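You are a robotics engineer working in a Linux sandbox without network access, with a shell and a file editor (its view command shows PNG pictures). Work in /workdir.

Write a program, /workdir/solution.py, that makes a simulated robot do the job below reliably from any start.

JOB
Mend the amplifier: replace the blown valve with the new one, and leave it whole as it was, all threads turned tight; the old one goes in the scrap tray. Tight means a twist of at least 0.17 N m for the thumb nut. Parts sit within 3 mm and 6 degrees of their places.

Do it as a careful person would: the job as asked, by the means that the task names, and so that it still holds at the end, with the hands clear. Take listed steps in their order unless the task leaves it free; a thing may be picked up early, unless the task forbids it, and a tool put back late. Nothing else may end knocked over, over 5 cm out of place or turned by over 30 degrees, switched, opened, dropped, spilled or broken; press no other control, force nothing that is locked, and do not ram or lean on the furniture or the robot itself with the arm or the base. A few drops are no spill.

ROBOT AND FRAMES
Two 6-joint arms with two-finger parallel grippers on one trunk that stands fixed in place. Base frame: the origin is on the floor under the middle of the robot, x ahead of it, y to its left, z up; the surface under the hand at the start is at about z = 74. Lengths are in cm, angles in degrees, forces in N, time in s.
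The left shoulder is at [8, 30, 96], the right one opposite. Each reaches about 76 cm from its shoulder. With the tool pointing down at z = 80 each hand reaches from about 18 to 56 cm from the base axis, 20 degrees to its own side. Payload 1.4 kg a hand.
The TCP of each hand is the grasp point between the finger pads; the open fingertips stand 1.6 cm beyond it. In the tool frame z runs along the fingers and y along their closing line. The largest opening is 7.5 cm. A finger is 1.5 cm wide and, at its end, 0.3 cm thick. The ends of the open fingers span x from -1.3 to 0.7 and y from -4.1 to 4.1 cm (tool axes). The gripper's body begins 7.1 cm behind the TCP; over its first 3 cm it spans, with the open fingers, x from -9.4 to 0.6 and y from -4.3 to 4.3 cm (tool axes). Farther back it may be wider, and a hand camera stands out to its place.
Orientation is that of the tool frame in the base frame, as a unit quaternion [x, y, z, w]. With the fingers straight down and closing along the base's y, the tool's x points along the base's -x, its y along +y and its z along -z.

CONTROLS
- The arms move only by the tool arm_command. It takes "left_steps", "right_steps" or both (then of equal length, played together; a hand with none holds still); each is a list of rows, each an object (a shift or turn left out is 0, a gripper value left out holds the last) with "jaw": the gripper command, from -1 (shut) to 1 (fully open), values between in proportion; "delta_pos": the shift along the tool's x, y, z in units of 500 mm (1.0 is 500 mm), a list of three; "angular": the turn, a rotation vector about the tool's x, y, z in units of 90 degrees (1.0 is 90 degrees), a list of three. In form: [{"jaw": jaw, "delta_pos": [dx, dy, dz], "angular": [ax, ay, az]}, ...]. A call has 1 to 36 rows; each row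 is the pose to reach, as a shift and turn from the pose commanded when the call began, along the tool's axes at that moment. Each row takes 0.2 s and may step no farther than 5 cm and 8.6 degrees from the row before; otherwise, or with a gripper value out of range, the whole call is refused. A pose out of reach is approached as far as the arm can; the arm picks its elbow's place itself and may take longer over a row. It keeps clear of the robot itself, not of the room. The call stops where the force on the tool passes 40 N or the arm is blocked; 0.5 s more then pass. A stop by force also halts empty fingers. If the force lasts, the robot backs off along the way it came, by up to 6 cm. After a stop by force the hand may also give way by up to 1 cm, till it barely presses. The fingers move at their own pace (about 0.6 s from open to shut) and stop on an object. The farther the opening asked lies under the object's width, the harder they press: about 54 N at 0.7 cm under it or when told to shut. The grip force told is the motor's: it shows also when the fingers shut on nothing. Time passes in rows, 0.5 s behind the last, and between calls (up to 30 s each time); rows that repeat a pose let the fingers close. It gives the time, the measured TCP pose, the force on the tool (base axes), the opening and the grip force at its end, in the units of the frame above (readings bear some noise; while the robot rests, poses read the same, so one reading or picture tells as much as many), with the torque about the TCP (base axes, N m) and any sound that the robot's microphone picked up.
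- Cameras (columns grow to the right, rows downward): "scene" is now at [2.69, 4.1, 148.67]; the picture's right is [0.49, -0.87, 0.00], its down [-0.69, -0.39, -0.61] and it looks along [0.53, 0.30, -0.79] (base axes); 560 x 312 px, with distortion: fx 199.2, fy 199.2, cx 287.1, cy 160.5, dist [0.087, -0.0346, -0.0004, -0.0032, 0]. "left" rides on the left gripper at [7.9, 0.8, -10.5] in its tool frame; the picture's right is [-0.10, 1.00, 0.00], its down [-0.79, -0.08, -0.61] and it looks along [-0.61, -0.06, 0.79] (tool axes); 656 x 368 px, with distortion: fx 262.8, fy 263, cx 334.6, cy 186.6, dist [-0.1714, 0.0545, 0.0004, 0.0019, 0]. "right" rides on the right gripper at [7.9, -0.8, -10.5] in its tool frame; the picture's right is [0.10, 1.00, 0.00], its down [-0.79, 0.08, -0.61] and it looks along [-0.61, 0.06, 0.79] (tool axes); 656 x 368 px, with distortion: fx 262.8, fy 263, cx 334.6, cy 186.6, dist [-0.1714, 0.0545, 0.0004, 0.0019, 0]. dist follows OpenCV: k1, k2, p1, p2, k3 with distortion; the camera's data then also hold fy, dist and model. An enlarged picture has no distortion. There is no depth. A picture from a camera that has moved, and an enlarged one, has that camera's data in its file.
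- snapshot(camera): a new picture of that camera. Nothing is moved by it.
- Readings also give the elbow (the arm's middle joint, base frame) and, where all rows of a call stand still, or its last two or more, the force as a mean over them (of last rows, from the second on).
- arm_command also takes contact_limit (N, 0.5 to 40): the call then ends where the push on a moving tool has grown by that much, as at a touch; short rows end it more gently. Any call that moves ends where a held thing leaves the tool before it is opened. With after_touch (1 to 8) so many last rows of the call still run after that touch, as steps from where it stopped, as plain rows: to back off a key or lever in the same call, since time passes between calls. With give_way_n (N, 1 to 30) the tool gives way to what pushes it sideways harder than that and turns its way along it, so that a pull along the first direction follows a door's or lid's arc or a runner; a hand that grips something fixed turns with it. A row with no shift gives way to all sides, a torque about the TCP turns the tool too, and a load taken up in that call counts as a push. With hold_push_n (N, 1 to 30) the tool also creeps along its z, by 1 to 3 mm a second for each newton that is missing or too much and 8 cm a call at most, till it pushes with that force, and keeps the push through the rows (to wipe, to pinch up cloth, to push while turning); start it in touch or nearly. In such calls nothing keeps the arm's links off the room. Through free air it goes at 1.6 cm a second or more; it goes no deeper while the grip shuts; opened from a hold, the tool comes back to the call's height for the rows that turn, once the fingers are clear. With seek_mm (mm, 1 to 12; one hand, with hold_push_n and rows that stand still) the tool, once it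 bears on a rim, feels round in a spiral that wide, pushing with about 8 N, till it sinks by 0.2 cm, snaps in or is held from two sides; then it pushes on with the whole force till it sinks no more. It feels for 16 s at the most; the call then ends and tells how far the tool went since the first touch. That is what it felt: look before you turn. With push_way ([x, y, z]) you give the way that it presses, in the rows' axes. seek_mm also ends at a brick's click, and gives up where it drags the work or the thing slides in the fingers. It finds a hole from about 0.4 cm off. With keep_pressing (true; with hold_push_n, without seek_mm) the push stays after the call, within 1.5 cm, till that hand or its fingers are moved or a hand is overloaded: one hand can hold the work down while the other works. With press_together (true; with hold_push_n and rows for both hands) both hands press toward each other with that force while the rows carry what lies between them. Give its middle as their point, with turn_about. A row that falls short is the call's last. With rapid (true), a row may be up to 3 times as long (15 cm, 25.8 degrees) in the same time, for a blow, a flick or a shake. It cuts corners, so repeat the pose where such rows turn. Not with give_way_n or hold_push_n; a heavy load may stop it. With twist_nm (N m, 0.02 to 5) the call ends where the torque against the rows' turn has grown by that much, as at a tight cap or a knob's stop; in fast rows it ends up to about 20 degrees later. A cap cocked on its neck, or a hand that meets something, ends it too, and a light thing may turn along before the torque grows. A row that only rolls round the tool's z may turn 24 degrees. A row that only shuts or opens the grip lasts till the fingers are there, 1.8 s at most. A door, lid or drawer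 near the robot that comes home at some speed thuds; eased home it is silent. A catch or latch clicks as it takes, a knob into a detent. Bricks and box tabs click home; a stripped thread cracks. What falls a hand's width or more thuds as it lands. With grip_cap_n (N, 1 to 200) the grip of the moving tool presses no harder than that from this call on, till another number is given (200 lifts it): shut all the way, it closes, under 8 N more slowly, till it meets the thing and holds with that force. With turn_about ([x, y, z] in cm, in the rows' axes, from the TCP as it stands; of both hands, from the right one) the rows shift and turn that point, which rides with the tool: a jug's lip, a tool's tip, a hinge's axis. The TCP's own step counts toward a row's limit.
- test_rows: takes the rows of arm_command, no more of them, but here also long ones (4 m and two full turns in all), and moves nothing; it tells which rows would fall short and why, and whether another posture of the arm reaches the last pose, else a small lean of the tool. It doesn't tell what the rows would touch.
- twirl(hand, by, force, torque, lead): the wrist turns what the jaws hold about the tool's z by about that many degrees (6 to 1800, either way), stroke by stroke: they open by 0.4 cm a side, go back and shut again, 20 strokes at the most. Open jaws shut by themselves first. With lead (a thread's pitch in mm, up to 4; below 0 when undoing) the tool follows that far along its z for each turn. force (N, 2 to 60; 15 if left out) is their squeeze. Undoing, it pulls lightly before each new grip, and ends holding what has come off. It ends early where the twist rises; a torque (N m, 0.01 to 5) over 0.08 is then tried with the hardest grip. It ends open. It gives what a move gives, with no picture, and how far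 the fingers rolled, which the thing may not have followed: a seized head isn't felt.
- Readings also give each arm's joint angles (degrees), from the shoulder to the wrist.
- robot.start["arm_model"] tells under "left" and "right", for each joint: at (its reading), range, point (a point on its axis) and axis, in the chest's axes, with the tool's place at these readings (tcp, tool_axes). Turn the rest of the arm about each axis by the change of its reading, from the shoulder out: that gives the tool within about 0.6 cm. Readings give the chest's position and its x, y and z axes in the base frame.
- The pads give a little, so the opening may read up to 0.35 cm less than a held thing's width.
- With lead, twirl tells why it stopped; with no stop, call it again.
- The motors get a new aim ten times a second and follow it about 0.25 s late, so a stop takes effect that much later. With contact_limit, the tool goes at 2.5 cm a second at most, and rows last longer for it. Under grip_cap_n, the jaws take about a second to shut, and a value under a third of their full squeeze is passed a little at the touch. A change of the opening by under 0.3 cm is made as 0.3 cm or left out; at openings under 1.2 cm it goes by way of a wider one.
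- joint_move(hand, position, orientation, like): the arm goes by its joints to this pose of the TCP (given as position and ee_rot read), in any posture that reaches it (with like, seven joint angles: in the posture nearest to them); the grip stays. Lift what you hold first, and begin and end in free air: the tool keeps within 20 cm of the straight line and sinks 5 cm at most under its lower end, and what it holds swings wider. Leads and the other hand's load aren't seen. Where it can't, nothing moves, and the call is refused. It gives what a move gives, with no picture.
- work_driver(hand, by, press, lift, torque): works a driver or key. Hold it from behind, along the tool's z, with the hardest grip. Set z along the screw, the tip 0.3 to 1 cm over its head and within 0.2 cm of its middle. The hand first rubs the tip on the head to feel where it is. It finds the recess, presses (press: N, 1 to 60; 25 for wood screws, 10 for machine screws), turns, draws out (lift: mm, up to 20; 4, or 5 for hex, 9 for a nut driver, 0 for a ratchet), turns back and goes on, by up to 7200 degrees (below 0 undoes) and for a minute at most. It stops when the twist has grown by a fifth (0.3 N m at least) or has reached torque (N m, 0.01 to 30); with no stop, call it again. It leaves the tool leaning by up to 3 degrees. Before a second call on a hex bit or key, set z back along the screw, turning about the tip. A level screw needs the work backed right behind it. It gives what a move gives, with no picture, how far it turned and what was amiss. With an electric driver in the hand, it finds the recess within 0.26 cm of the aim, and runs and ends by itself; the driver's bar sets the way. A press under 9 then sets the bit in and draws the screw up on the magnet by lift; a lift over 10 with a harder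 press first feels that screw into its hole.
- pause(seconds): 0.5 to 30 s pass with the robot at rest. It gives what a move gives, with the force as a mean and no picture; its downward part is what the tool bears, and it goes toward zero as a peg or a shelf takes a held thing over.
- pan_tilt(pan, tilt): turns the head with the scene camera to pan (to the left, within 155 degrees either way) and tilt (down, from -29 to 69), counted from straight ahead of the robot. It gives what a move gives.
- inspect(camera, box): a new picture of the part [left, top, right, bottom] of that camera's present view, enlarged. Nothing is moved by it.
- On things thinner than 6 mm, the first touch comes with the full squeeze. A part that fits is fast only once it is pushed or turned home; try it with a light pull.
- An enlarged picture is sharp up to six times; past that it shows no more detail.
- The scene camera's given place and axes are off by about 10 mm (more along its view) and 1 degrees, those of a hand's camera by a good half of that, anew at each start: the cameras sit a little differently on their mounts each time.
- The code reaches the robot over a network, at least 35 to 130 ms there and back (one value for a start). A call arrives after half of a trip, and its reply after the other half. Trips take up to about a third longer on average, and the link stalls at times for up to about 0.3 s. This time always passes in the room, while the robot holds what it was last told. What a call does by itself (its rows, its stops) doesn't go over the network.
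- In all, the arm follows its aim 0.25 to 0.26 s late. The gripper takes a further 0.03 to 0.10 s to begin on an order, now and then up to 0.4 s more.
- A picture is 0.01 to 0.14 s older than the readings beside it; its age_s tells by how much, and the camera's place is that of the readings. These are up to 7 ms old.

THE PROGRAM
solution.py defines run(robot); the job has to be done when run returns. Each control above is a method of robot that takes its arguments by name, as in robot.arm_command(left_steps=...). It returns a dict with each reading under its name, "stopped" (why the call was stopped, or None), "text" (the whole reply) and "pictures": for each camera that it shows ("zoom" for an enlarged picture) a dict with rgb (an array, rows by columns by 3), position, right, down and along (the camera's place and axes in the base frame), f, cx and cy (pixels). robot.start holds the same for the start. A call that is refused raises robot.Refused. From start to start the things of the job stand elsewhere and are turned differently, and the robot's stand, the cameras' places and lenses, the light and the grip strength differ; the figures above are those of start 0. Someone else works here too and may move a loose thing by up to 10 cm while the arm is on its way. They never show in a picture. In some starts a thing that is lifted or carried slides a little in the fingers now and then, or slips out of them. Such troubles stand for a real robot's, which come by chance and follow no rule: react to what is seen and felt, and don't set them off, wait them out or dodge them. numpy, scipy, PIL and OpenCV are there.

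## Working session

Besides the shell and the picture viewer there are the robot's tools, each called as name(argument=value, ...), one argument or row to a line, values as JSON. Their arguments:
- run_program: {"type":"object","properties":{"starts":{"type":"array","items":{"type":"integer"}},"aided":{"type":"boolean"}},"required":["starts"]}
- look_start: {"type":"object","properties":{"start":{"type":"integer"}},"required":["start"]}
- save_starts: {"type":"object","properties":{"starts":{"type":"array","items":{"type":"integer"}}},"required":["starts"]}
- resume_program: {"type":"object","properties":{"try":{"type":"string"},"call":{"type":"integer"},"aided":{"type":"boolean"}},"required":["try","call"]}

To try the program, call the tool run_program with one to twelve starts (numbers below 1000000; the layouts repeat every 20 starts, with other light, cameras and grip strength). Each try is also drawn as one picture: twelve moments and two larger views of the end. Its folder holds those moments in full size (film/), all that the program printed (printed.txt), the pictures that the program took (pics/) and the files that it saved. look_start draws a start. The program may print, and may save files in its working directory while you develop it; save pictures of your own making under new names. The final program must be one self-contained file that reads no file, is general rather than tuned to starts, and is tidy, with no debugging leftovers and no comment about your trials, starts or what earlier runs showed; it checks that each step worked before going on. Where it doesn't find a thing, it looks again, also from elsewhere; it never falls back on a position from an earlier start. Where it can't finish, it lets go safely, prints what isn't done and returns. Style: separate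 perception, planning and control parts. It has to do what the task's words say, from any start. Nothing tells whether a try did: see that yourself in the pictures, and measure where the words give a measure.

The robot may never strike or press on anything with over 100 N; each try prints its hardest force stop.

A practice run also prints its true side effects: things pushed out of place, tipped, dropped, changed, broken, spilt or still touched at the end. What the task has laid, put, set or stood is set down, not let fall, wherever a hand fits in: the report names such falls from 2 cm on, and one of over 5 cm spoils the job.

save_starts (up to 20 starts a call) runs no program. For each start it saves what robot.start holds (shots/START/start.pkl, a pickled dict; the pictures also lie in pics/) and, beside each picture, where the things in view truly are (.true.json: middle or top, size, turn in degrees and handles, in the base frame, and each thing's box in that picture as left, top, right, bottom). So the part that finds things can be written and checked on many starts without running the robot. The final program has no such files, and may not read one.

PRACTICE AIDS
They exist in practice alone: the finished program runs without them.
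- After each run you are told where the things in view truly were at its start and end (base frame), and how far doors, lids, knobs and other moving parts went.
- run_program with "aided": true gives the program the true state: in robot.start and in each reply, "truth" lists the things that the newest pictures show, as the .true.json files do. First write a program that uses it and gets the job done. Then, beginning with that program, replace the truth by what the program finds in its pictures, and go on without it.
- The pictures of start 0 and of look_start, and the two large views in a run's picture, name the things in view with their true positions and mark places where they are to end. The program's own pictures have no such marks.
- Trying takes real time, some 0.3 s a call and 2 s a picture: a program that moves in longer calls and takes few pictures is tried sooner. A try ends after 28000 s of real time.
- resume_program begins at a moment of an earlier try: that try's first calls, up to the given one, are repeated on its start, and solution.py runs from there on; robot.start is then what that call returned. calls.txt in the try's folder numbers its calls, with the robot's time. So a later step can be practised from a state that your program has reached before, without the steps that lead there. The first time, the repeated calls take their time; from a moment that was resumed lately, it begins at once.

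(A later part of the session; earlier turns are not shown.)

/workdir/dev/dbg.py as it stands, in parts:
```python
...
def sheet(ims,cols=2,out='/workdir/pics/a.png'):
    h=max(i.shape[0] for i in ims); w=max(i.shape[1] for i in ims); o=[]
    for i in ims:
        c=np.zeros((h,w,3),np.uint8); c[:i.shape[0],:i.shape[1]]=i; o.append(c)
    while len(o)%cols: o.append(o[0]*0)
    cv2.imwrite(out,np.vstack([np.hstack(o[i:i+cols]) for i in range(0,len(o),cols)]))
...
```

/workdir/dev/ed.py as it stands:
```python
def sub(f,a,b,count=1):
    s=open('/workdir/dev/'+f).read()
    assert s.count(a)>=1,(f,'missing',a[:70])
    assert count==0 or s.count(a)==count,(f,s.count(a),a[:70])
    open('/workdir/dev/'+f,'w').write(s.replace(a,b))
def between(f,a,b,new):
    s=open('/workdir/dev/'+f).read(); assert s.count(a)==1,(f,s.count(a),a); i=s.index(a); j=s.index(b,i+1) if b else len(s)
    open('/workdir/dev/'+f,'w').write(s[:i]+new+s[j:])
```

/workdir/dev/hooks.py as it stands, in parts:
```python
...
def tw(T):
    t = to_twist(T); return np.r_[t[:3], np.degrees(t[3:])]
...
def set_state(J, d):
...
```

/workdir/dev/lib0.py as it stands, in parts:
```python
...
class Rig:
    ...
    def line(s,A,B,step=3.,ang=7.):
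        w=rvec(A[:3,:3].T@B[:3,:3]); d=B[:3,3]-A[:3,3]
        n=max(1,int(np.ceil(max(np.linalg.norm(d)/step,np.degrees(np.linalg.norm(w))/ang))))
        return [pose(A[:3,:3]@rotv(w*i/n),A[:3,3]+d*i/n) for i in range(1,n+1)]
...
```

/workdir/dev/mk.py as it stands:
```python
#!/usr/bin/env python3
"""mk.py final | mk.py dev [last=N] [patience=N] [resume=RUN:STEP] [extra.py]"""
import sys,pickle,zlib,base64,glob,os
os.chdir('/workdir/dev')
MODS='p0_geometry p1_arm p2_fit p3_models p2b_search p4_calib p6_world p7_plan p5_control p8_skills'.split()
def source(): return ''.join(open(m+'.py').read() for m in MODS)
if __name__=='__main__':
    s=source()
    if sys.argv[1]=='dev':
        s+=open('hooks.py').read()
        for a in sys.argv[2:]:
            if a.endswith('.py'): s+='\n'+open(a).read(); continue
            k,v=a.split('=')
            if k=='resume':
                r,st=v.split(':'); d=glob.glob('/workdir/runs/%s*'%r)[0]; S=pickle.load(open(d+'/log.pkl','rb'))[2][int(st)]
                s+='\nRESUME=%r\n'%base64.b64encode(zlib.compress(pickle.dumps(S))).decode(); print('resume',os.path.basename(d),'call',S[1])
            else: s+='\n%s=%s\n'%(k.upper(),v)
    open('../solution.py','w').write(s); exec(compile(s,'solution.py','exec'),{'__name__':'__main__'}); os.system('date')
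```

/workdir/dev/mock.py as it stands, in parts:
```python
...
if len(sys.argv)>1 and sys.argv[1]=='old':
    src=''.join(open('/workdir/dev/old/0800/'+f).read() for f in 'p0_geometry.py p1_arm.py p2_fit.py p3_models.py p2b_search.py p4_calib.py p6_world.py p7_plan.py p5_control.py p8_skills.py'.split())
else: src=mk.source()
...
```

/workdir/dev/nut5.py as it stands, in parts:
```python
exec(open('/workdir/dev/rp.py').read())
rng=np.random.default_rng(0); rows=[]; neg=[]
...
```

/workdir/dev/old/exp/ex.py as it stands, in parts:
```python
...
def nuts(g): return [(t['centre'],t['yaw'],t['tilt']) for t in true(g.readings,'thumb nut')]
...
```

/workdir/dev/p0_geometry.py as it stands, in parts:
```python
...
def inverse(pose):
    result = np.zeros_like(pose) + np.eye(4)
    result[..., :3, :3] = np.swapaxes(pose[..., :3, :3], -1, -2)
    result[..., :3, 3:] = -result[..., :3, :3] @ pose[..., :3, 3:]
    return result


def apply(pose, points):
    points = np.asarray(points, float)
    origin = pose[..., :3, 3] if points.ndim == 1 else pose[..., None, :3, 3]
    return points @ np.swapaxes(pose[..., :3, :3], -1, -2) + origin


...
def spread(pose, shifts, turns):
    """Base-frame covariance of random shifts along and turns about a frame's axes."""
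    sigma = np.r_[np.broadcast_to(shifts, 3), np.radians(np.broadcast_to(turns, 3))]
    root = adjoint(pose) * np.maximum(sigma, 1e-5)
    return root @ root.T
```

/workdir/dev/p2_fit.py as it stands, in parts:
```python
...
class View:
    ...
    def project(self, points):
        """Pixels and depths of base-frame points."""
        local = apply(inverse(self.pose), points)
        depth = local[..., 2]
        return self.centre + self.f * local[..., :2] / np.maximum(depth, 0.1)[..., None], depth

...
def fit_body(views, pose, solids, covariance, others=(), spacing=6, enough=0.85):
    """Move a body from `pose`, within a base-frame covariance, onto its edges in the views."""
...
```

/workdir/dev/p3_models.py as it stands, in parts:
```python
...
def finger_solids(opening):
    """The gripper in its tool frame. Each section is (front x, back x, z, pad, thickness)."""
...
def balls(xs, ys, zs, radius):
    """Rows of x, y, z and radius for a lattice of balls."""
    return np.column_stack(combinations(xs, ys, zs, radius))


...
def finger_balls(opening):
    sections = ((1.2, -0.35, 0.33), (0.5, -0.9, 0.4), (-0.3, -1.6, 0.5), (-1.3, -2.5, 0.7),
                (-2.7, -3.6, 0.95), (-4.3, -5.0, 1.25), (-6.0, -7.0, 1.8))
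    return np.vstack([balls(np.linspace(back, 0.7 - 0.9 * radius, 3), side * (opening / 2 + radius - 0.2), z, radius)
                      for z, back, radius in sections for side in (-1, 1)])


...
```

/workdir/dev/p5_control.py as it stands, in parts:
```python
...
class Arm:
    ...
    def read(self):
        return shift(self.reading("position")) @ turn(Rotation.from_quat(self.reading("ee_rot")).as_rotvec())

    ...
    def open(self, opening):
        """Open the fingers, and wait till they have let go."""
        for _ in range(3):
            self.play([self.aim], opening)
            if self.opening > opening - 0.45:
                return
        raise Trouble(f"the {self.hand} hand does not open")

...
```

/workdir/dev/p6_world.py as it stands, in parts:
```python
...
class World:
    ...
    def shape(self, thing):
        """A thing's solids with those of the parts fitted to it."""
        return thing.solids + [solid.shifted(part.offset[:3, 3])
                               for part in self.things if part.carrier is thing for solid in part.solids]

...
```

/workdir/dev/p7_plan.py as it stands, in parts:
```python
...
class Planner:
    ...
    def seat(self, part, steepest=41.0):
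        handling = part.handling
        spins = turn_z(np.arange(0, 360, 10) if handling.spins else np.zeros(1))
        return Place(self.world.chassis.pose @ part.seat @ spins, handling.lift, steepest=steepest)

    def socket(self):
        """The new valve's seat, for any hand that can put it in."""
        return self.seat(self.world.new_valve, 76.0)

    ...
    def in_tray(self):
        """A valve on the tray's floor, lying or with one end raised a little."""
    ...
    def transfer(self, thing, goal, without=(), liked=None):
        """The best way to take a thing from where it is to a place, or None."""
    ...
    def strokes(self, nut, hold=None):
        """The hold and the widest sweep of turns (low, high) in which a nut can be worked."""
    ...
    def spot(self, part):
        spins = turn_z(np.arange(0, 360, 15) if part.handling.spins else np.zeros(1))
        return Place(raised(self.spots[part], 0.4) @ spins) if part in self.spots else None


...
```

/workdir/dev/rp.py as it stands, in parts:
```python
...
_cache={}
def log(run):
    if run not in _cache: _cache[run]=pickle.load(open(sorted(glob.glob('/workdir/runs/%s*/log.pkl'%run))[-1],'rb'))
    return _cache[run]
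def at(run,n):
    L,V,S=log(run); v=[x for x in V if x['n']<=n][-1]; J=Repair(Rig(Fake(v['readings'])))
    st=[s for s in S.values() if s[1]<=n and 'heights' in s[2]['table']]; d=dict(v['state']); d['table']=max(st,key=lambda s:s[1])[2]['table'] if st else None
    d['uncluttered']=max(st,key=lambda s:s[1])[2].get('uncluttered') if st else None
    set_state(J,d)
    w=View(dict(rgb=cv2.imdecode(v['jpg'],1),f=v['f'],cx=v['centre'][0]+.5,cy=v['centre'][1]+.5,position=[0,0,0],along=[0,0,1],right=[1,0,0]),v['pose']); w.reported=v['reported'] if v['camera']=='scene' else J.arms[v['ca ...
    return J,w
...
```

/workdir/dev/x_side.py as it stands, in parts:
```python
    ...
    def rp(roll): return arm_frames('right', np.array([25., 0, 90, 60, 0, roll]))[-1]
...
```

View /workdir/pics/a.png

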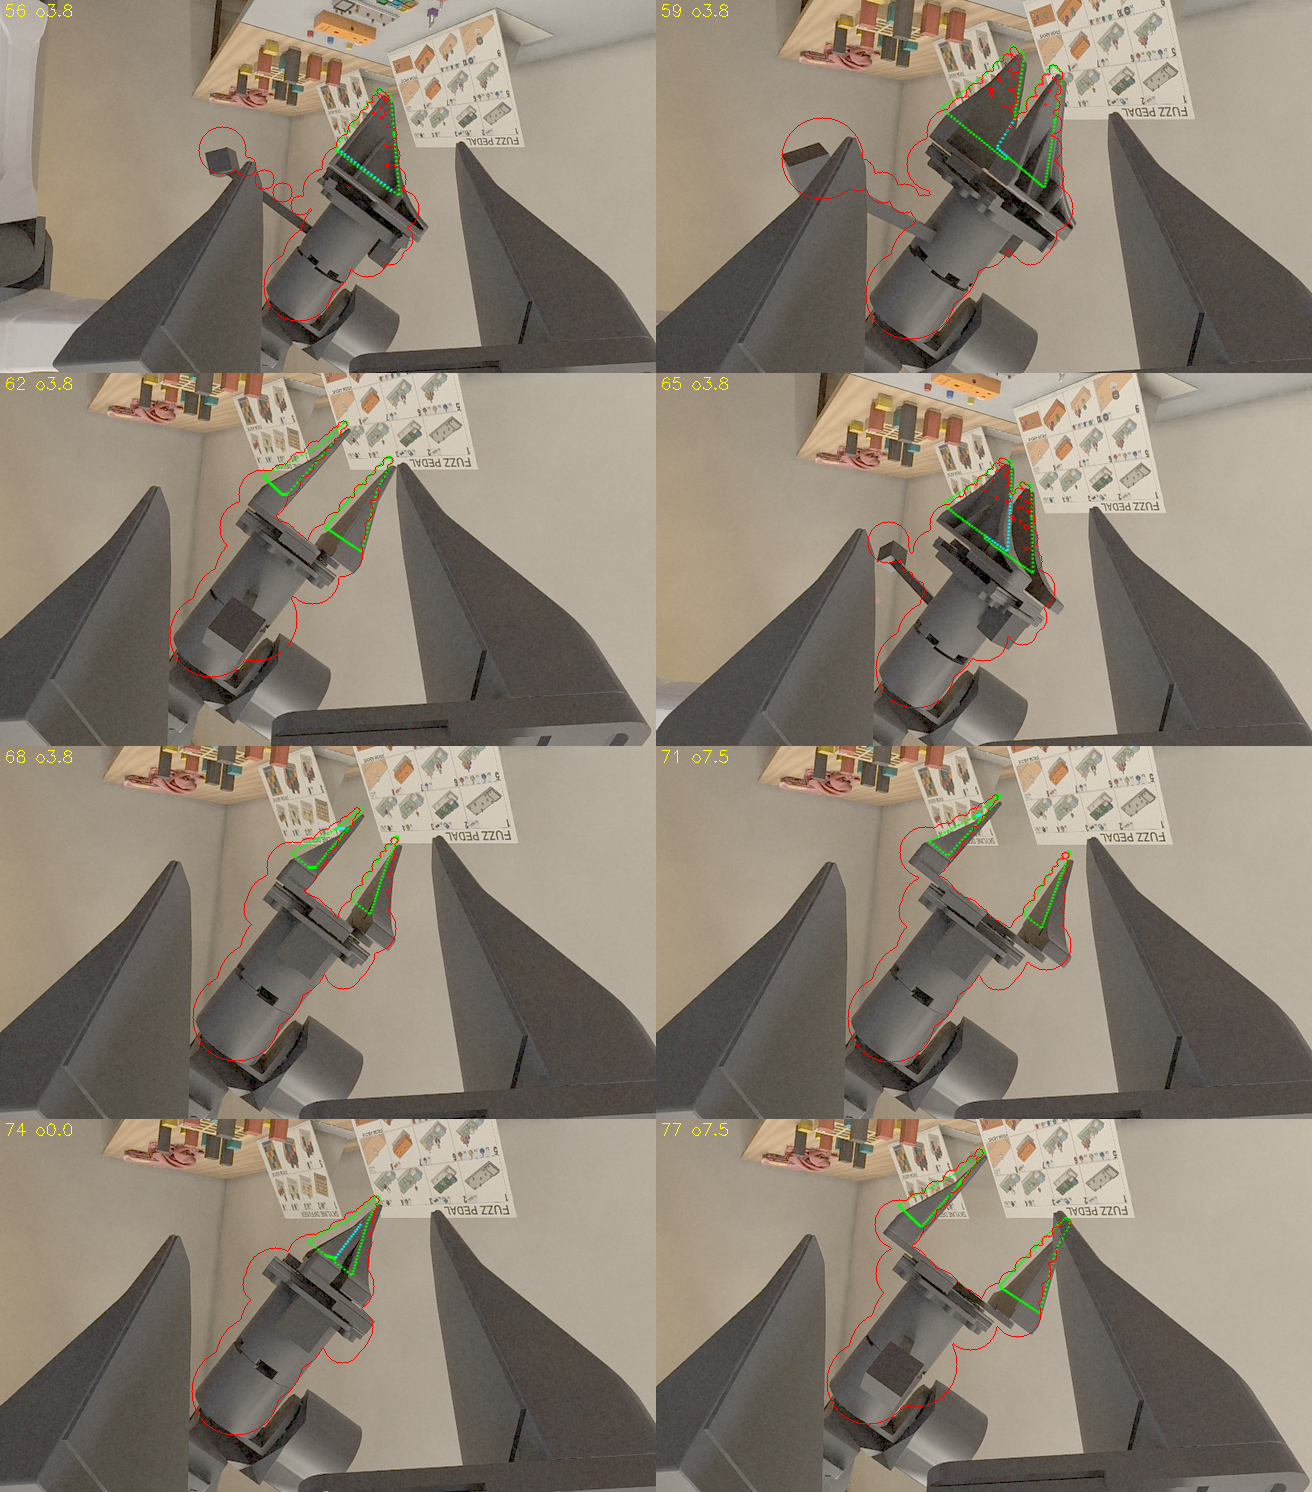

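```bash
cd /workdir/dev; cat > t.py <<'E'
exec(open('/workdir/dev/rp.py').read())
ims=[]
for n,plane in ((56,'xz'),(68,'yz')):
    J,w=at('044_start174',n); R=J.arms['right']
    fit=fit_body([w],R.pose,finger_solids(R.opening)[1:],spread(R.pose,0.6,1.5),spacing=3); P=fit.pose; print(fit.support,tw(inverse(R.pose)@P))
    s=36
    if plane=='xz':
        a,b=np.meshgrid(np.arange(-12,4,1/s),np.arange(-15,3,1/s)); pts=np.dstack([a,0*a+3.5,b])
    else:
        a,b=np.meshgrid(np.arange(-8,8,1/s),np.arange(-15,3,1/s)); pts=np.dstack([0*a-9,a,b])
    px=w.project(apply(P,pts))[0].astype(np.float32)
    im=cv2.remap(w.rgb,px[...,0],px[...,1],cv2.INTER_CUBIC); im=np.ascontiguousarray((255*(np.clip(im,0,255)/255)**0.45).astype(np.uint8)[...,::-1])
    a0=a[0,0]
    for x in range(int(a0),int(a0)+17,2): cv2.line(im,(int((x-a0)*s),0),(int((x-a0)*s),im.shape[0]),(255,255,0),1); cv2.putText(im,str(x),(int((x-a0)*s)+2,12),0,0.45,(0,255,255),1)
    for z in range(-14,3,2): cv2.line(im,(0,int((z+15)*s)),(im.shape[1],int((z+15)*s)),(255,255,0),1); cv2.putText(im,str(z),(2,int((z+15)*s)-2),0,0.45,(0,255,255),1)
    ims.append(im)
sheet(ims,2)
E
OMP_NUM_THREADS=1 python3 t.py
```

```text
0.9242424242424242 [-1.08  1.66 -1.21  0.27 -0.97 -1.78]
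0.8021978021978022 [-1.13 -0.44 -0.53  0.8  -1.14  0.69]
```

View /workdir/pics/a.png

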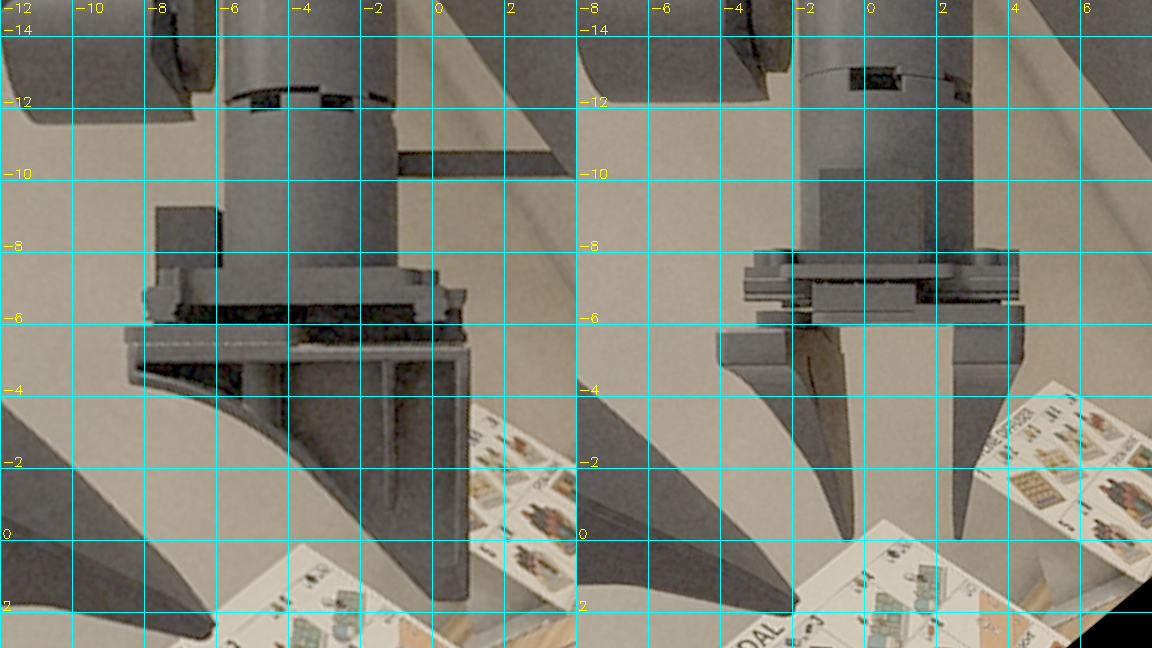

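```bash
cd /workdir/dev; cat > t2.py <<'E'
from ed import *
sub('p3_models.py','''    return np.vstack([balls(np.linspace(back, 0.7 - 0.9 * radius, 3), side * (opening / 2 + radius - 0.2), z, radius)
                      for z, back, radius in sections for side in (-1, 1)])
''','''    blades = [balls(np.linspace(back, 0.7 - 0.9 * radius, 3), side * (opening / 2 + radius - 0.2), z, radius)
              for z, back, radius in sections for side in (-1, 1)]
    heels = [balls(-8.85, side * (opening / 2 + np.array([1.15, 1.95])), -5.65, 1.0) for side in (-1, 1)]
    return np.vstack(blades + heels)
''')
E
python3 t2.py; cat > reg.py <<'E'
exec(open('/workdir/dev/rp.py').read())
new=finger_balls
def old(o): return new(o)[:-4]
def b(p): return '%s/%.0f'%('>'.join('%s%d'%(h.hand[0],h.grasp) for h in p.holds),p.cost) if p else 'None'
for run in sys.argv[1:]:
    L,V,S=log(run)
    for finger_balls in (old,new):
        J,w=at(run,S[1][1]); P,W=J.planner,J.world; out=[]
        for st in sorted(S):
            set_state(J,S[st][2])
            if st in (1,2): s=P.strokes(W.nuts[st-1]); out.append('%d'%(s[2]-s[1]) if s else 'None')
            if st in (3,4,5): t=W.covers[st-1]; out.append(b(P.transfer(t,P.spot(t))) if P.spot(t) else '-')
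            if st==6: out.append(b(P.transfer(W.old_valve,P.in_tray())))
            if st==7: out.append(b(P.transfer(W.new_valve,P.socket())))
            if st in (8,9,10): t=W.covers[12-st]; out.append(b(P.transfer(t,P.seat(t))))
            if st in (11,12): t=W.nuts[12-st]; out.append(b(P.transfer(t,P.seat(t))))
        print(run[-3:],' '.join(out),flush=True)
    _cache.clear()
E
(OMP_NUM_THREADS=1 python3 reg.py 040_start13{0,1,2,3,4,5,6,7,8,9} > r1.txt 2>&1 &  OMP_NUM_THREADS=1 python3 reg.py 041_start14{0,2,4,6,7,8} 040_start14{1,9} 042_start14{3,5} 042_start172 > r2.txt 2>&1; wait); cat r1.txt r2.txt
```

```text
130 160 215 r14/3 r20/6 r31/1 r8/8 r9/9 r31/1 r19/9 r14/3 r1/6 r2/6
130 160 215 r14/3 r21/7 r31/1 r8/8 r9/9 r31/1 r21/10 r14/3 r1/6 r2/6
131 215 140 l15/5 l7/6 l10/1 l7/17 None l10/1 l7/9 l15/5 l2/6 l1/6
131 215 140 l15/5 l7/6 l10/1 l7/17 None l10/1 l7/9 l15/5 l2/6 l1/6
132 215 140 l14/4 l7/6 l10/1 l0>r32/25 r16/27 l10/1 l7/9 l14/4 l2/6 l1/6
132 215 140 l14/4 l7/6 l10/1 l0>r32/25 r16/27 l10/1 l7/9 l14/4 l2/6 l1/6
133 220 195 l14/3 l13/5 l13/2 l1/10 r37>l0/17 l13/2 l13/8 l14/3 l1/6 l1/6
133 220 195 l14/3 l13/5 l13/2 l1/10 r37>l0/17 l13/2 l13/8 l14/3 l1/6 l1/6
134 200 165 l14/3 r23/9 l16/2 r1/9 r9/18 l16/2 r23/11 l14/3 l2/6 l1/6
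134 200 165 l14/3 r23/9 l16/2 r1/9 r9/18 l16/2 r23/11 l14/3 l1/6 l1/6
135 115 210 r0/6 r19/6 r31/1 r1/8 r4>l31>r0/35 r31/1 r19/10 r0/6 r1/6 r3/7
135 115 210 r0/6 r19/6 r31/1 r1/8 r4>l31>r0/35 r31/1 r19/10 r0/6 r1/6 r3/7
136 215 215 l14/3 l13/4 l13/1 l1/14 r31>l0/16 l13/1 l13/7 l14/3 l1/6 l1/6
136 215 215 l14/3 l13/4 l13/1 l1/14 r31>l0/16 l13/1 l13/7 l14/3 l1/6 l1/6
137 215 140 l15/5 l7/6 l7/2 l7/11 r29>l0/15 l7/2 l7/9 l15/5 l2/6 l1/6
137 215 140 l15/5 l7/6 l7/2 l7/11 r29>l0/15 l7/2 l7/9 l15/5 l2/6 l1/6
138 215 140 l15/4 l7/6 l10/2 l8/13 None l10/2 l7/9 l14/5 l2/6 l1/6
138 215 140 l15/4 l7/6 l10/2 l8/13 None l10/2 l7/9 l14/5 l2/6 l1/6
139 220 120 l14/4 l8/7 l13/2 r1/14 r9>l37>r1/35 l13/2 l9/11 l14/4 l2/6 l1/6
139 220 120 l14/4 l8/7 l13/2 r8/16 r9>l37>r1/35 l13/2 l9/11 l14/4 l2/6 l1/6
140 215 185 l14/3 l7/6 l13/2 l0>r29/15 None l13/2 l7/9 l14/3 l1/6 l1/6
140 215 185 l14/3 l7/6 l13/2 l0>r29/15 None l13/2 l7/9 l14/3 l1/6 l1/6
142 220 210 l14/3 l14/6 l19/1 l1/12 r16/30 l19/1 l14/9 l14/3 l1/6 l1/6
142 220 210 l14/3 l14/6 l19/1 l1/12 r16/30 l19/1 l14/9 l14/3 l1/6 l1/6
144 95 210 r15/4 r20/6 r38/3 r1/10 r38>l1/28 r44/3 r20/10 r15/4 r1/6 r5/8
144 95 210 r15/4 r20/6 r41/3 r1/10 r38>l1/28 r44/3 r20/10 r15/4 r1/6 r5/8
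146 215 200 l14/3 l13/6 l16/1 l1/9 r29>l0/15 l16/1 l13/9 l14/3 l1/6 l1/6
146 215 200 l14/3 l13/6 l16/1 l1/9 r29>l0/15 l16/1 l13/9 l14/3 l1/6 l1/6
147 155 110 l15/4 l10/8 l17/3 l1>r37/16 r36>l2/30 l8/3 l11/11 l15/4 l4/7 l2/6
147 155 110 l15/4 l10/8 l17/3 l1>r37/16 r36>l2/30 l8/3 l11/11 l15/4 l4/7 l2/6
148 215 220 l14/3 l13/5 l16/1 l1/12 l9>r37>l0/30 l16/1 l13/7 l14/3 l1/6 l1/6
148 215 220 l14/3 l13/5 l16/1 l1/12 l9>r37>l0/30 l16/1 l13/7 l14/3 l1/6 l1/6
141 215 135 l15/5 l7/6 l10/2 l0>r31/19 None l10/2 l7/10 l15/5 l2/6 l1/6
141 215 135 l15/5 l7/6 l10/2 l0>r31/19 None l10/2 l7/10 l15/5 l2/6 l1/6
149 215 125 l15/4 l7/6 l10/1 l7/18 l9/17 l10/2 l7/9 l15/4 l3/7 l1/6
149 215 125 l15/4 l7/6 l10/1 l7/18 l9/17 l10/2 l7/9 l15/4 l3/7 l1/6
143 215 165 l15/5 l7/6 l13/1 r1/8 r30>l0/23 l16/2 l7/9 l15/5 l1/6 l1/6
143 215 165 l15/5 l7/6 l13/1 r1/8 r30>l0/23 l16/2 l7/9 l15/5 l1/6 l1/6
145 215 190 l14/3 l13/4 l16/1 l0>r37/21 None l16/1 l13/7 l14/3 l1/6 l1/6
145 215 190 l14/3 l13/4 l16/1 l0>r37/21 None l16/1 l13/7 l14/3 l1/6 l1/6
172 215 140 l14/4 l7/6 l10/1 l0>r32/25 r16/27 l10/1 l7/10 l14/4 l2/6 l1/6
172 215 140 l14/4 l7/6 l10/1 l0>r32/25 r16/27 l10/1 l7/10 l14/4 l2/6 l1/6
```

```bash
cd /workdir/dev; ./mk.py dev patience=8
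```

```text
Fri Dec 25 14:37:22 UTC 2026
```

run_program(
  starts=[180,181,182,183,184,185,186,187,188,189,192,194],
  aided=true,
)

```text
start 180: the program ran to its end; ended at 1157 s after 757 calls; force stops 0; side effects: none; picture: runs/045_start180/film.png
truly, at the start (base frame, cm): valve amplifier middle [47.5, 13.7, 82.6], turned -83.0 degrees; guard cage middle [43.8, 13.2, 85.7], turned -83.0 degrees; new valve middle [65.1, 4.6, 75.5], turned -152.0 degrees; valve shield middle [43.7, 13.2, 83.8], turned -83.0 degrees; thumb nut middle [43.0, 20.0, 90.6], turned -83.0 degrees; thumb nut middle [44.5, 6.5, 90.6], turned -83.0 degrees; scrap tray top [50.8, -8.6, 74.4], turned -76.0 degrees; transistor middle [49.7, -35.0, 74.7], turned -90.0 degrees; transistor middle [43.7, -41.2, 74.7], turned -90.0 degrees; yellow potentiometer middle [49.7, -41.2, 75.7], turned -90.0 degrees; white jack socket middle [55.7, -34.8, 74.7], turned -90.0 degrees; pedal battery middle [42.7, -48.2, 74.8], turned -90.0 degrees; black jack socket middle [61.7, -35.2, 74.7], turned -90.0 degrees; circuit board middle [54.2, -48.2, 75.6], turned -90.0 degrees; parts rest middle [54.2, -48.2, 74.6], turned -90.0 degrees; scrap tray middle [50.8, -8.6, 75.5], turned 104.0 degrees
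truly, at the end (base frame, cm): valve amplifier middle [47.5, 13.7, 82.6], turned -83.0 degrees; guard cage middle [43.8, 13.2, 85.7], turned -83.0 degrees; valve shield middle [43.7, 13.2, 83.8], turned -83.0 degrees; thumb nut middle [43.0, 20.0, 90.6], turned 159.0 degrees; thumb nut middle [44.5, 6.5, 90.6], turned -73.0 degrees; blown valve middle [50.1, -8.9, 75.9], turned -170.0 degrees; scrap tray top [50.8, -8.6, 74.4], turned -76.0 degrees; pedal battery middle [42.7, -48.2, 74.8], turned -90.0 degrees; transistor middle [43.7, -41.2, 74.7], turned -90.0 degrees; yellow potentiometer middle [49.7, -41.2, 75.7], turned -90.0 degrees; circuit board middle [54.2, -48.2, 75.6], turned -90.0 degrees; pedal base middle [54.2, -59.0, 75.0], turned -90.0 degrees; parts rest middle [54.2, -48.2, 74.6], turned -90.0 degrees; transistor middle [49.7, -35.0, 74.7], turned -90.0 degrees; pedal cover middle [54.2, -69.8, 75.5], turned -90.0 degrees; blue potentiometer middle [55.7, -41.2, 75.7], turned -90.0 degrees
undone: [] time 1156.6

start 181: the program ran to its end; ended at 1227 s after 840 calls; force stops 0; side effects: none; picture: runs/045_start181/film.png
truly, at the start (base frame, cm): valve amplifier middle [44.7, 15.1, 82.6], turned -63.0 degrees; guard cage middle [41.3, 13.3, 85.7], turned -63.0 degrees; new valve middle [80.1, -17.9, 75.6], turned -71.0 degrees; valve shield middle [41.3, 13.3, 83.8], turned -63.0 degrees; thumb nut middle [38.2, 19.4, 90.6], turned -63.0 degrees; thumb nut middle [44.4, 7.3, 90.6], turned -63.0 degrees; scrap tray top [63.5, -9.3, 74.4], turned -41.0 degrees; scrap tray middle [63.5, -9.3, 75.5], turned 139.0 degrees; leaflet middle [78.1, 28.1, 87.3], turned -52.0 degrees
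truly, at the end (base frame, cm): valve amplifier middle [44.6, 15.1, 82.6], turned -63.0 degrees; guard cage middle [41.4, 13.3, 85.7], turned -63.0 degrees; new valve middle [41.3, 13.3, 83.5], turned 173.0 degrees; valve shield middle [41.3, 13.3, 83.8], turned -63.0 degrees; thumb nut middle [38.2, 19.4, 90.6], turned -108.0 degrees; thumb nut middle [44.4, 7.3, 90.6], turned -130.0 degrees; blown valve middle [63.6, -9.7, 76.0], turned -147.0 degrees; scrap tray top [63.5, -9.3, 74.4], turned -41.0 degrees
undone: [] time 1227.1

start 182: the program ran to its end; ended at 1065 s after 707 calls; force stops 0; side effects: none; picture: runs/045_start182/film.png
truly, at the start (base frame, cm): valve amplifier middle [50.6, 18.9, 82.6], turned -100.0 degrees; guard cage middle [46.8, 19.6, 85.7], turned -100.0 degrees; new valve middle [63.1, -8.2, 75.5], turned -149.0 degrees; valve shield middle [46.8, 19.6, 83.8], turned -100.0 degrees; thumb nut middle [48.0, 26.3, 90.6], turned -100.0 degrees; thumb nut middle [45.6, 12.9, 90.6], turned -100.0 degrees; scrap tray top [42.7, -10.8, 74.4], turned 90.0 degrees; transistor middle [44.7, -35.0, 74.7], turned -90.0 degrees; transistor middle [38.7, -41.2, 74.7], turned -90.0 degrees; white jack socket middle [50.7, -34.8, 74.7], turned -90.0 degrees; yellow potentiometer middle [44.7, -41.2, 75.7], turned -90.0 degrees; blue potentiometer middle [50.7, -41.2, 75.7], turned -90.0 degrees; black jack socket middle [56.7, -35.2, 74.7], turned -90.0 degrees; pedal battery middle [37.7, -48.2, 74.8], turned -90.0 degrees; scrap tray middle [42.7, -10.8, 75.5], turned -90.0 degrees; circuit board middle [49.2, -48.2, 75.6], turned -90.0 degrees
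truly, at the end (base frame, cm): valve amplifier middle [50.6, 18.9, 82.6], turned -100.0 degrees; guard cage middle [46.9, 19.6, 85.7], turned -100.0 degrees; valve shield middle [46.8, 19.6, 83.8], turned -103.0 degrees; thumb nut middle [48.0, 26.3, 90.6], turned -51.0 degrees; thumb nut middle [45.6, 12.9, 90.6], turned 134.0 degrees; blown valve middle [42.4, -10.0, 76.0], turned -25.0 degrees; scrap tray top [42.7, -10.8, 74.4], turned 90.0 degrees; pedal battery middle [37.7, -48.2, 74.8], turned -90.0 degrees; yellow potentiometer middle [44.7, -41.2, 75.7], turned -90.0 degrees; circuit board middle [49.2, -48.2, 75.6], turned -90.0 degrees; pedal base middle [49.2, -59.0, 75.0], turned -90.0 degrees; parts rest middle [49.2, -48.2, 74.6], turned -90.0 degrees; pedal cover middle [49.2, -69.8, 75.5], turned -90.0 degrees; blue potentiometer middle [50.7, -41.2, 75.7], turned -90.0 degrees; white jack socket middle [50.7, -34.8, 74.7], turned -90.0 degrees; red potentiometer middle [56.7, -41.2, 75.7], turned -90.0 degrees
undone: [] time 1064.7

start 183: the program ran to its end; ended at 1096 s after 749 calls; force stops 0; side effects: none; picture: runs/045_start183/film.png
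truly, at the start (base frame, cm): valve amplifier middle [41.4, 11.6, 82.6], turned -74.0 degrees; guard cage middle [37.7, 10.6, 85.7], turned -74.0 degrees; new valve middle [64.3, -11.8, 75.5], turned 54.0 degrees; valve shield middle [37.7, 10.6, 83.8], turned -74.0 degrees; thumb nut middle [35.9, 17.1, 90.6], turned -74.0 degrees; thumb nut middle [39.6, 4.0, 90.6], turned -74.0 degrees; scrap tray top [37.7, -15.8, 74.4], turned 90.0 degrees; transistor middle [39.7, -40.0, 74.7], turned -90.0 degrees; white jack socket middle [45.7, -39.8, 74.7], turned -90.0 degrees; scrap tray middle [37.7, -15.8, 75.5], turned -90.0 degrees; black jack socket middle [51.7, -40.2, 74.7], turned -90.0 degrees; yellow potentiometer middle [39.7, -46.2, 75.7], turned -90.0 degrees; blue potentiometer middle [45.7, -46.2, 75.7], turned -90.0 degrees; transistor middle [33.7, -46.2, 74.7], turned -90.0 degrees; valve stand middle [51.7, -15.2, 74.9], turned -90.0 degrees; red potentiometer middle [51.7, -46.2, 75.7], turned -90.0 degrees
truly, at the end (base frame, cm): valve amplifier middle [41.4, 11.6, 82.6], turned -74.0 degrees; guard cage middle [37.8, 10.5, 85.7], turned -74.0 degrees; new valve middle [37.7, 10.6, 83.5], turned 135.0 degrees; valve shield middle [37.7, 10.6, 83.8], turned -73.0 degrees; thumb nut middle [35.9, 17.1, 90.6], turned -164.0 degrees; thumb nut middle [39.6, 4.0, 90.6], turned -150.0 degrees; blown valve middle [40.4, -15.1, 76.0], turned -2.0 degrees; scrap tray top [37.7, -15.8, 74.4], turned 90.0 degrees; pedal battery middle [32.7, -53.2, 74.8], turned -90.0 degrees; transistor middle [33.7, -46.2, 74.7], turned -90.0 degrees; yellow potentiometer middle [39.7, -46.2, 75.7], turned -90.0 degrees; circuit board middle [44.2, -53.2, 75.6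], turned -90.0 degrees; parts rest middle [44.2, -53.2, 74.6], turned -90.0 degrees; pedal base middle [44.2, -64.0, 75.0], turned -90.0 degrees; blue potentiometer middle [45.7, -46.2, 75.7], turned -90.0 degrees; white jack socket middle [45.7, -39.8, 74.7], turned -90.0 degrees
undone: [] time 1096.0

start 184: the program ran to its end; ended at 1207 s after 855 calls; force stops 0; side effects: none; picture: runs/045_start184/film.png
truly, at the start (base frame, cm): valve amplifier middle [47.0, -12.7, 82.6], turned -173.0 degrees; guard cage middle [46.6, -9.0, 85.7], turned -173.0 degrees; new valve middle [42.4, -36.1, 75.6], turned -168.0 degrees; valve shield middle [46.6, -9.0, 83.8], turned -173.0 degrees; thumb nut middle [53.4, -8.2, 90.6], turned -173.0 degrees; thumb nut middle [39.8, -9.7, 90.6], turned -173.0 degrees; scrap tray top [22.6, -30.8, 74.4], turned 45.0 degrees; valve stand middle [32.9, -40.2, 74.9], turned -135.0 degrees; scrap tray middle [22.6, -30.8, 75.5], turned -135.0 degrees; leaflet middle [67.1, -39.8, 87.3], turned -142.0 degrees; black jack socket middle [15.2, -57.9, 74.7], turned -135.0 degrees; white jack socket middle [11.2, -53.4, 74.7], turned -135.0 degrees; red potentiometer middle [11.0, -62.2, 75.7], turned -135.0 degrees; blue potentiometer middle [6.7, -57.9, 75.7], turned -135.0 degrees
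truly, at the end (base frame, cm): valve amplifier middle [47.0, -12.7, 82.6], turned -173.0 degrees; guard cage middle [46.6, -8.9, 85.7], turned -173.0 degrees; valve shield middle [46.6, -9.0, 83.8], turned -174.0 degrees; thumb nut middle [53.4, -8.2, 90.6], turned -174.0 degrees; thumb nut middle [39.8, -9.7, 90.6], turned -135.0 degrees; blown valve middle [22.2, -31.4, 76.0], turned 6.0 degrees; scrap tray top [22.6, -30.8, 74.4], turned 45.0 degrees; black jack socket middle [15.2, -57.9, 74.7], turned -135.0 degrees; valve stand middle [32.9, -40.2, 74.9], turned -135.0 degrees; foot switch middle [8.3, -69.4, 76.0], turned -135.0 degrees; yellow potentiometer middle [2.5, -53.7, 75.7], turned -135.0 degrees; circuit board middle [0.7, -61.8, 75.6], turned -135.0 degrees; parts rest middle [0.7, -61.8, 74.6], turned -135.0 degrees; scrap tray middle [22.6, -30.8, 75.5], turned -135.0 degrees; leaflet middle [13.1, -89.5, 87.3], turned -135.0 degrees
While tightening a thumb nut: something keeps the fingers from the thumb nut.
undone: [] time 1206.7

start 185: the program ran to its end; ended at 1257 s after 863 calls; force stops 0; side effects: none; picture: runs/045_start185/film.png
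truly, at the start (base frame, cm): valve amplifier middle [47.5, 12.4, 82.6], turned -94.0 degrees; guard cage middle [43.7, 12.7, 85.7], turned -94.0 degrees; new valve middle [70.9, 3.0, 75.5], turned 70.0 degrees; valve shield middle [43.7, 12.7, 83.8], turned -94.0 degrees; thumb nut middle [44.2, 19.5, 90.6], turned -94.0 degrees; thumb nut middle [43.2, 5.9, 90.6], turned -94.0 degrees; scrap tray top [64.1, -13.5, 74.4], turned 124.0 degrees; scrap tray middle [64.1, -13.5, 75.5], turned -56.0 degrees; leaflet middle [74.5, 28.3, 87.3], turned -57.0 degrees; valve stand middle [72.1, -6.0, 74.9], turned -45.0 degrees; transistor middle [81.1, -32.0, 74.7], turned -45.0 degrees; transistor middle [81.2, -40.7, 74.7], turned -45.0 degrees
truly, at the end (base frame, cm): valve amplifier middle [47.5, 12.4, 82.6], turned -94.0 degrees; guard cage middle [43.8, 12.6, 85.7], turned -94.0 degrees; valve shield middle [43.7, 12.7, 83.8], turned -93.0 degrees; thumb nut middle [44.2, 19.5, 90.6], turned -152.0 degrees; thumb nut middle [43.2, 5.9, 90.6], turned 122.0 degrees; blown valve middle [64.8, -13.4, 75.9], turned 53.0 degrees; scrap tray top [64.1, -13.5, 74.4], turned 124.0 degrees
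While fitting the new valve: the left arm was stopped (stopped in row 1 (left hand): the held thing left the tool; the commanded pose is now the measured one).
While fitting the keeper bar: the keeper bar is not where it was.
undone: [] time 1256.3

start 186: the program ran to its end; ended at 1001 s after 657 calls; force stops 0; side effects: none; picture: runs/045_start186/film.png
truly, at the start (base frame, cm): valve amplifier middle [46.1, 17.4, 82.6], turned -100.0 degrees; guard cage middle [42.4, 18.0, 85.7], turned -100.0 degrees; new valve middle [50.1, -14.4, 75.5], turned 80.0 degrees; valve shield middle [42.4, 18.0, 83.8], turned -100.0 degrees; thumb nut middle [43.5, 24.7, 90.6], turned -100.0 degrees; thumb nut middle [41.2, 11.3, 90.6], turned -100.0 degrees; scrap tray top [43.1, -5.1, 74.4], turned 7.0 degrees; transistor middle [44.7, -40.0, 74.7], turned -90.0 degrees; white jack socket middle [50.7, -39.8, 74.7], turned -90.0 degrees; transistor middle [38.7, -46.2, 74.7], turned -90.0 degrees; yellow potentiometer middle [44.7, -46.2, 75.7], turned -90.0 degrees; blue potentiometer middle [50.7, -46.2, 75.7], turned -90.0 degrees; valve stand middle [56.9, -15.2, 74.9], turned -90.0 degrees; pedal battery middle [37.7, -53.2, 74.8], turned -90.0 degrees; red potentiometer middle [56.7, -46.2, 75.7], turned -90.0 degrees; circuit board middle [49.2, -53.2, 75.6], turned -90.0 degrees
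truly, at the end (base frame, cm): valve amplifier middle [46.1, 17.4, 82.6], turned -100.0 degrees; guard cage middle [42.5, 18.1, 85.7], turned -100.0 degrees; new valve middle [42.4, 18.0, 83.5], turned -106.0 degrees; valve shield middle [42.4, 18.0, 83.8], turned -100.0 degrees; thumb nut middle [43.5, 24.7, 90.6], turned 110.0 degrees; thumb nut middle [41.2, 11.3, 90.6], turned -174.0 degrees; blown valve middle [43.6, -5.9, 76.0], turned 115.0 degrees; scrap tray top [43.1, -5.1, 74.4], turned 7.0 degrees; pedal battery middle [37.7, -53.2, 74.8], turned -90.0 degrees; transistor middle [38.7, -46.2, 74.7], turned -90.0 degrees; yellow potentiometer middle [44.7, -46.2, 75.7], turned -90.0 degrees; circuit board middle [49.2, -53.2, 75.6], turned -90.0 degrees; transistor middle [44.7, -40.0, 74.7], turned -90.0 degrees; parts rest middle [49.2, -53.2, 74.6], turned -90.0 degrees; pedal base middle [49.2, -64.0, 75.0], turned -90.0 degrees; blue potentiometer middle [50.7, -46.2, 75.7], turned -90.0 degrees
undone: [] time 1000.7

start 187: the program ran to its end; ended at 1165 s after 816 calls; force stops 0; side effects: none; picture: runs/045_start187/film.png
truly, at the start (base frame, cm): valve amplifier middle [52.9, 12.4, 82.6], turned -82.0 degrees; guard cage middle [49.1, 11.9, 85.7], turned -82.0 degrees; new valve middle [61.8, -6.6, 75.6], turned 150.0 degrees; valve shield middle [49.1, 11.9, 83.8], turned -82.0 degrees; thumb nut middle [48.2, 18.7, 90.6], turned -82.0 degrees; thumb nut middle [50.0, 5.2, 90.6], turned -82.0 degrees; scrap tray top [42.2, -19.9, 74.4], turned -72.0 degrees; scrap tray middle [42.2, -19.9, 75.5], turned 108.0 degrees; valve stand middle [56.7, -25.2, 74.9], turned -90.0 degrees; transistor middle [44.7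, -50.0, 74.7], turned -90.0 degrees; white jack socket middle [50.7, -49.8, 74.7], turned -90.0 degrees; black jack socket middle [56.7, -50.2, 74.7], turned -90.0 degrees; transistor middle [38.7, -56.2, 74.7], turned -90.0 degrees; yellow potentiometer middle [44.7, -56.2, 75.7], turned -90.0 degrees; blue potentiometer middle [50.7, -56.2, 75.7], turned -90.0 degrees; red potentiometer middle [56.7, -56.2, 75.7], turned -90.0 degrees
truly, at the end (base frame, cm): valve amplifier middle [52.9, 12.4, 82.6], turned -82.0 degrees; guard cage middle [49.1, 11.9, 85.7], turned -82.0 degrees; valve shield middle [49.1, 11.9, 83.8], turned -83.0 degrees; thumb nut middle [48.2, 18.6, 90.6], turned 158.0 degrees; thumb nut middle [50.0, 5.2, 90.6], turned 170.0 degrees; blown valve middle [42.2, -19.6, 75.9], turned -172.0 degrees; scrap tray top [42.2, -19.9, 74.4], turned -72.0 degrees; transistor middle [38.7, -56.2, 74.7], turned -90.0 degrees; pedal battery middle [37.7, -63.2, 74.8], turned -90.0 degrees; yellow potentiometer middle [44.7, -56.2, 75.7], turned -90.0 degrees; transistor middle [44.7, -50.0, 74.7], turned -90.0 degrees; circuit board middle [49.2, -63.2, 75.6], turned -90.0 degrees; blue potentiometer middle [50.7, -56.2, 75.7], turned -90.0 degrees; white jack socket middle [50.7, -49.8, 74.7], turned -90.0 degrees; parts rest middle [49.2, -63.2, 74.6], turned -90.0 degrees; pedal base middle [49.2, -74.0, 75.0], turned -90.0 degrees
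undone: [] time 1164.7

start 188: the program ran to its end; ended at 1018 s after 678 calls; force stops 0; side effects: none; picture: runs/045_start188/film.png
truly, at the start (base frame, cm): valve amplifier middle [48.5, 28.4, 82.6], turned -79.0 degrees; guard cage middle [44.8, 27.7, 85.7], turned -79.0 degrees; new valve middle [62.8, 9.4, 75.6], turned -177.0 degrees; valve shield middle [44.8, 27.7, 83.8], turned -79.0 degrees; thumb nut middle [46.0, 21.0, 90.6], turned -79.0 degrees; scrap tray top [47.7, -5.8, 74.4], turned 90.0 degrees; transistor middle [43.7, -36.2, 74.7], turned -90.0 degrees; transistor middle [49.7, -30.0, 74.7], turned -90.0 degrees; yellow potentiometer middle [49.7, -36.2, 75.7], turned -90.0 degrees; pedal battery middle [42.7, -43.2, 74.8], turned -90.0 degrees; white jack socket middle [55.7, -29.8, 74.7], turned -90.0 degrees; blue potentiometer middle [55.7, -36.2, 75.7], turned -90.0 degrees; circuit board middle [54.2, -43.2, 75.6], turned -90.0 degrees; parts rest middle [54.2, -43.2, 74.6], turned -90.0 degrees; black jack socket middle [61.7, -30.2, 74.7], turned -90.0 degrees; red potentiometer middle [61.7, -36.2, 75.7], turned -90.0 degrees
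truly, at the end (base frame, cm): valve amplifier middle [48.5, 28.4, 82.6], turned -79.0 degrees; guard cage middle [44.9, 27.7, 85.7], turned -79.0 degrees; valve shield middle [44.8, 27.7, 83.8], turned -79.0 degrees; thumb nut middle [43.5, 34.3, 90.6], turned 179.0 degrees; thumb nut middle [46.0, 21.0, 90.6], turned -159.0 degrees; blown valve middle [48.1, -5.5, 76.0], turned -29.0 degrees; scrap tray top [47.7, -5.8, 74.4], turned 90.0 degrees; pedal battery middle [42.7, -43.2, 74.8], turned -90.0 degrees; pedal base middle [54.2, -54.0, 75.0], turned -90.0 degrees; pedal cover middle [54.2, -64.8, 75.5], turned -90.0 degrees; yellow potentiometer middle [49.7, -36.2, 75.7], turned -90.0 degrees; circuit board middle [54.2, -43.2, 75.6], turned -90.0 degrees; parts rest middle [54.2, -43.2, 74.6], turned -90.0 degrees
undone: [] time 1017.2

start 189: the program ran to its end; ended at 1083 s after 712 calls; force stops 0; side effects: none; picture: runs/045_start189/film.png
truly, at the start (base frame, cm): valve amplifier middle [47.7, 10.3, 82.6], turned -74.0 degrees; guard cage middle [44.0, 9.2, 85.7], turned -74.0 degrees; new valve middle [69.3, 15.0, 75.5], turned -141.0 degrees; valve shield middle [44.0, 9.2, 83.8], turned -74.0 degrees; thumb nut middle [42.1, 15.7, 90.6], turned -74.0 degrees; thumb nut middle [45.9, 2.7, 90.6], turned -74.0 degrees; scrap tray top [62.6, -9.3, 74.4], turned 135.0 degrees; scrap tray middle [62.6, -9.3, 75.5], turned -45.0 degrees; leaflet middle [73.8, 31.5, 87.3], turned -43.0 degrees; transistor middle [81.2, -33.6, 74.7], turned -45.0 degrees; transistor middle [81.1, -25.0, 74.7], turned -45.0 degrees
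truly, at the end (base frame, cm): valve amplifier middle [47.7, 10.3, 82.6], turned -74.0 degrees; guard cage middle [43.9, 9.3, 85.7], turned -74.0 degrees; new valve middle [44.0, 9.2, 83.5], turned -151.0 degrees; valve shield middle [44.0, 9.2, 83.8], turned -74.0 degrees; thumb nut middle [42.1, 15.7, 90.6], turned -133.0 degrees; thumb nut middle [45.9, 2.7, 90.6], turned -37.0 degrees; blown valve middle [63.1, -9.2, 76.0], turned 84.0 degrees; scrap tray top [62.6, -9.3, 74.4], turned 135.0 degrees
undone: [] time 1082.5

start 192: the program ran to its end; ended at 1113 s after 761 calls; force stops 0; side effects: none; picture: runs/045_start192/film.png
truly, at the start (base frame, cm): valve amplifier middle [47.6, 15.2, 82.6], turned -69.0 degrees; guard cage middle [44.0, 13.9, 85.7], turned -69.0 degrees; new valve middle [64.6, -3.5, 75.5], turned -141.0 degrees; valve shield middle [44.0, 13.9, 83.8], turned -69.0 degrees; thumb nut middle [41.6, 20.2, 90.6], turned -69.0 degrees; thumb nut middle [46.4, 7.5, 90.6], turned -69.0 degrees; scrap tray top [69.7, -16.3, 74.4], turned 135.0 degrees; scrap tray middle [69.7, -16.3, 75.5], turned -45.0 degrees; leaflet middle [76.6, 29.9, 87.3], turned -35.0 degrees
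truly, at the end (base frame, cm): valve amplifier middle [47.6, 15.2, 82.6], turned -69.0 degrees; guard cage middle [44.1, 14.0, 85.7], turned -69.0 degrees; valve shield middle [44.0, 13.9, 83.8], turned -69.0 degrees; thumb nut middle [41.6, 20.2, 90.6], turned -131.0 degrees; thumb nut middle [46.4, 7.5, 90.6], turned -147.0 degrees; blown valve middle [70.0, -16.5, 75.9], turned -143.0 degrees; scrap tray top [69.7, -16.3, 74.4], turned 135.0 degrees
undone: [] time 1112.6

start 194: the program ran to its end; ended at 1167 s after 758 calls; force stops 0; side effects: none; picture: runs/045_start194/film.png
truly, at the start (base frame, cm): valve amplifier middle [49.1, 7.7, 82.6], turned -109.0 degrees; guard cage middle [45.5, 9.0, 85.7], turned -109.0 degrees; new valve middle [65.2, 1.6, 75.6], turned -99.0 degrees; valve shield middle [45.5, 9.0, 83.8], turned -109.0 degrees; thumb nut middle [47.8, 15.4, 90.6], turned -109.0 degrees; thumb nut middle [43.3, 2.6, 90.6], turned -109.0 degrees; scrap tray top [52.7, -15.8, 74.4], turned 90.0 degrees; transistor middle [48.7, -46.2, 74.7], turned -90.0 degrees; scrap tray middle [52.7, -15.8, 75.5], turned -90.0 degrees; yellow potentiometer middle [54.7, -46.2, 75.7], turned -90.0 degrees; white jack socket middle [60.7, -39.8, 74.7], turned -90.0 degrees; pedal battery middle [47.7, -53.2, 74.8], turned -90.0 degrees; black jack socket middle [66.7, -40.2, 74.7], turned -90.0 degrees; circuit board middle [59.2, -53.2, 75.6], turned -90.0 degrees; valve stand middle [66.7, -15.2, 74.9], turned -90.0 degrees; parts rest middle [59.2, -53.2, 74.6], turned -90.0 degrees
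truly, at the end (base frame, cm): valve amplifier middle [49.1, 7.7, 82.6], turned -109.0 degrees; guard cage middle [45.5, 9.0, 85.7], turned -109.0 degrees; valve shield middle [45.5, 9.0, 83.8], turned -109.0 degrees; thumb nut middle [47.8, 15.4, 90.6], turned -48.0 degrees; thumb nut middle [43.3, 2.6, 90.6], turned 128.0 degrees; blown valve middle [51.9, -15.4, 76.0], turned -176.0 degrees; scrap tray top [52.7, -15.8, 74.4], turned 90.0 degrees; pedal battery middle [47.7, -53.2, 74.8], turned -90.0 degrees; transistor middle [48.7, -46.2, 74.7], turned -90.0 degrees; yellow potentiometer middle [54.7, -46.2, 75.7], turned -90.0 degrees; transistor middle [54.7, -40.0, 74.7], turned -90.0 degrees; circuit board middle [59.2, -53.2, 75.6], turned -90.0 degrees; parts rest middle [59.2, -53.2, 74.6], turned -90.0 degrees
undone: [] time 1166.6
```

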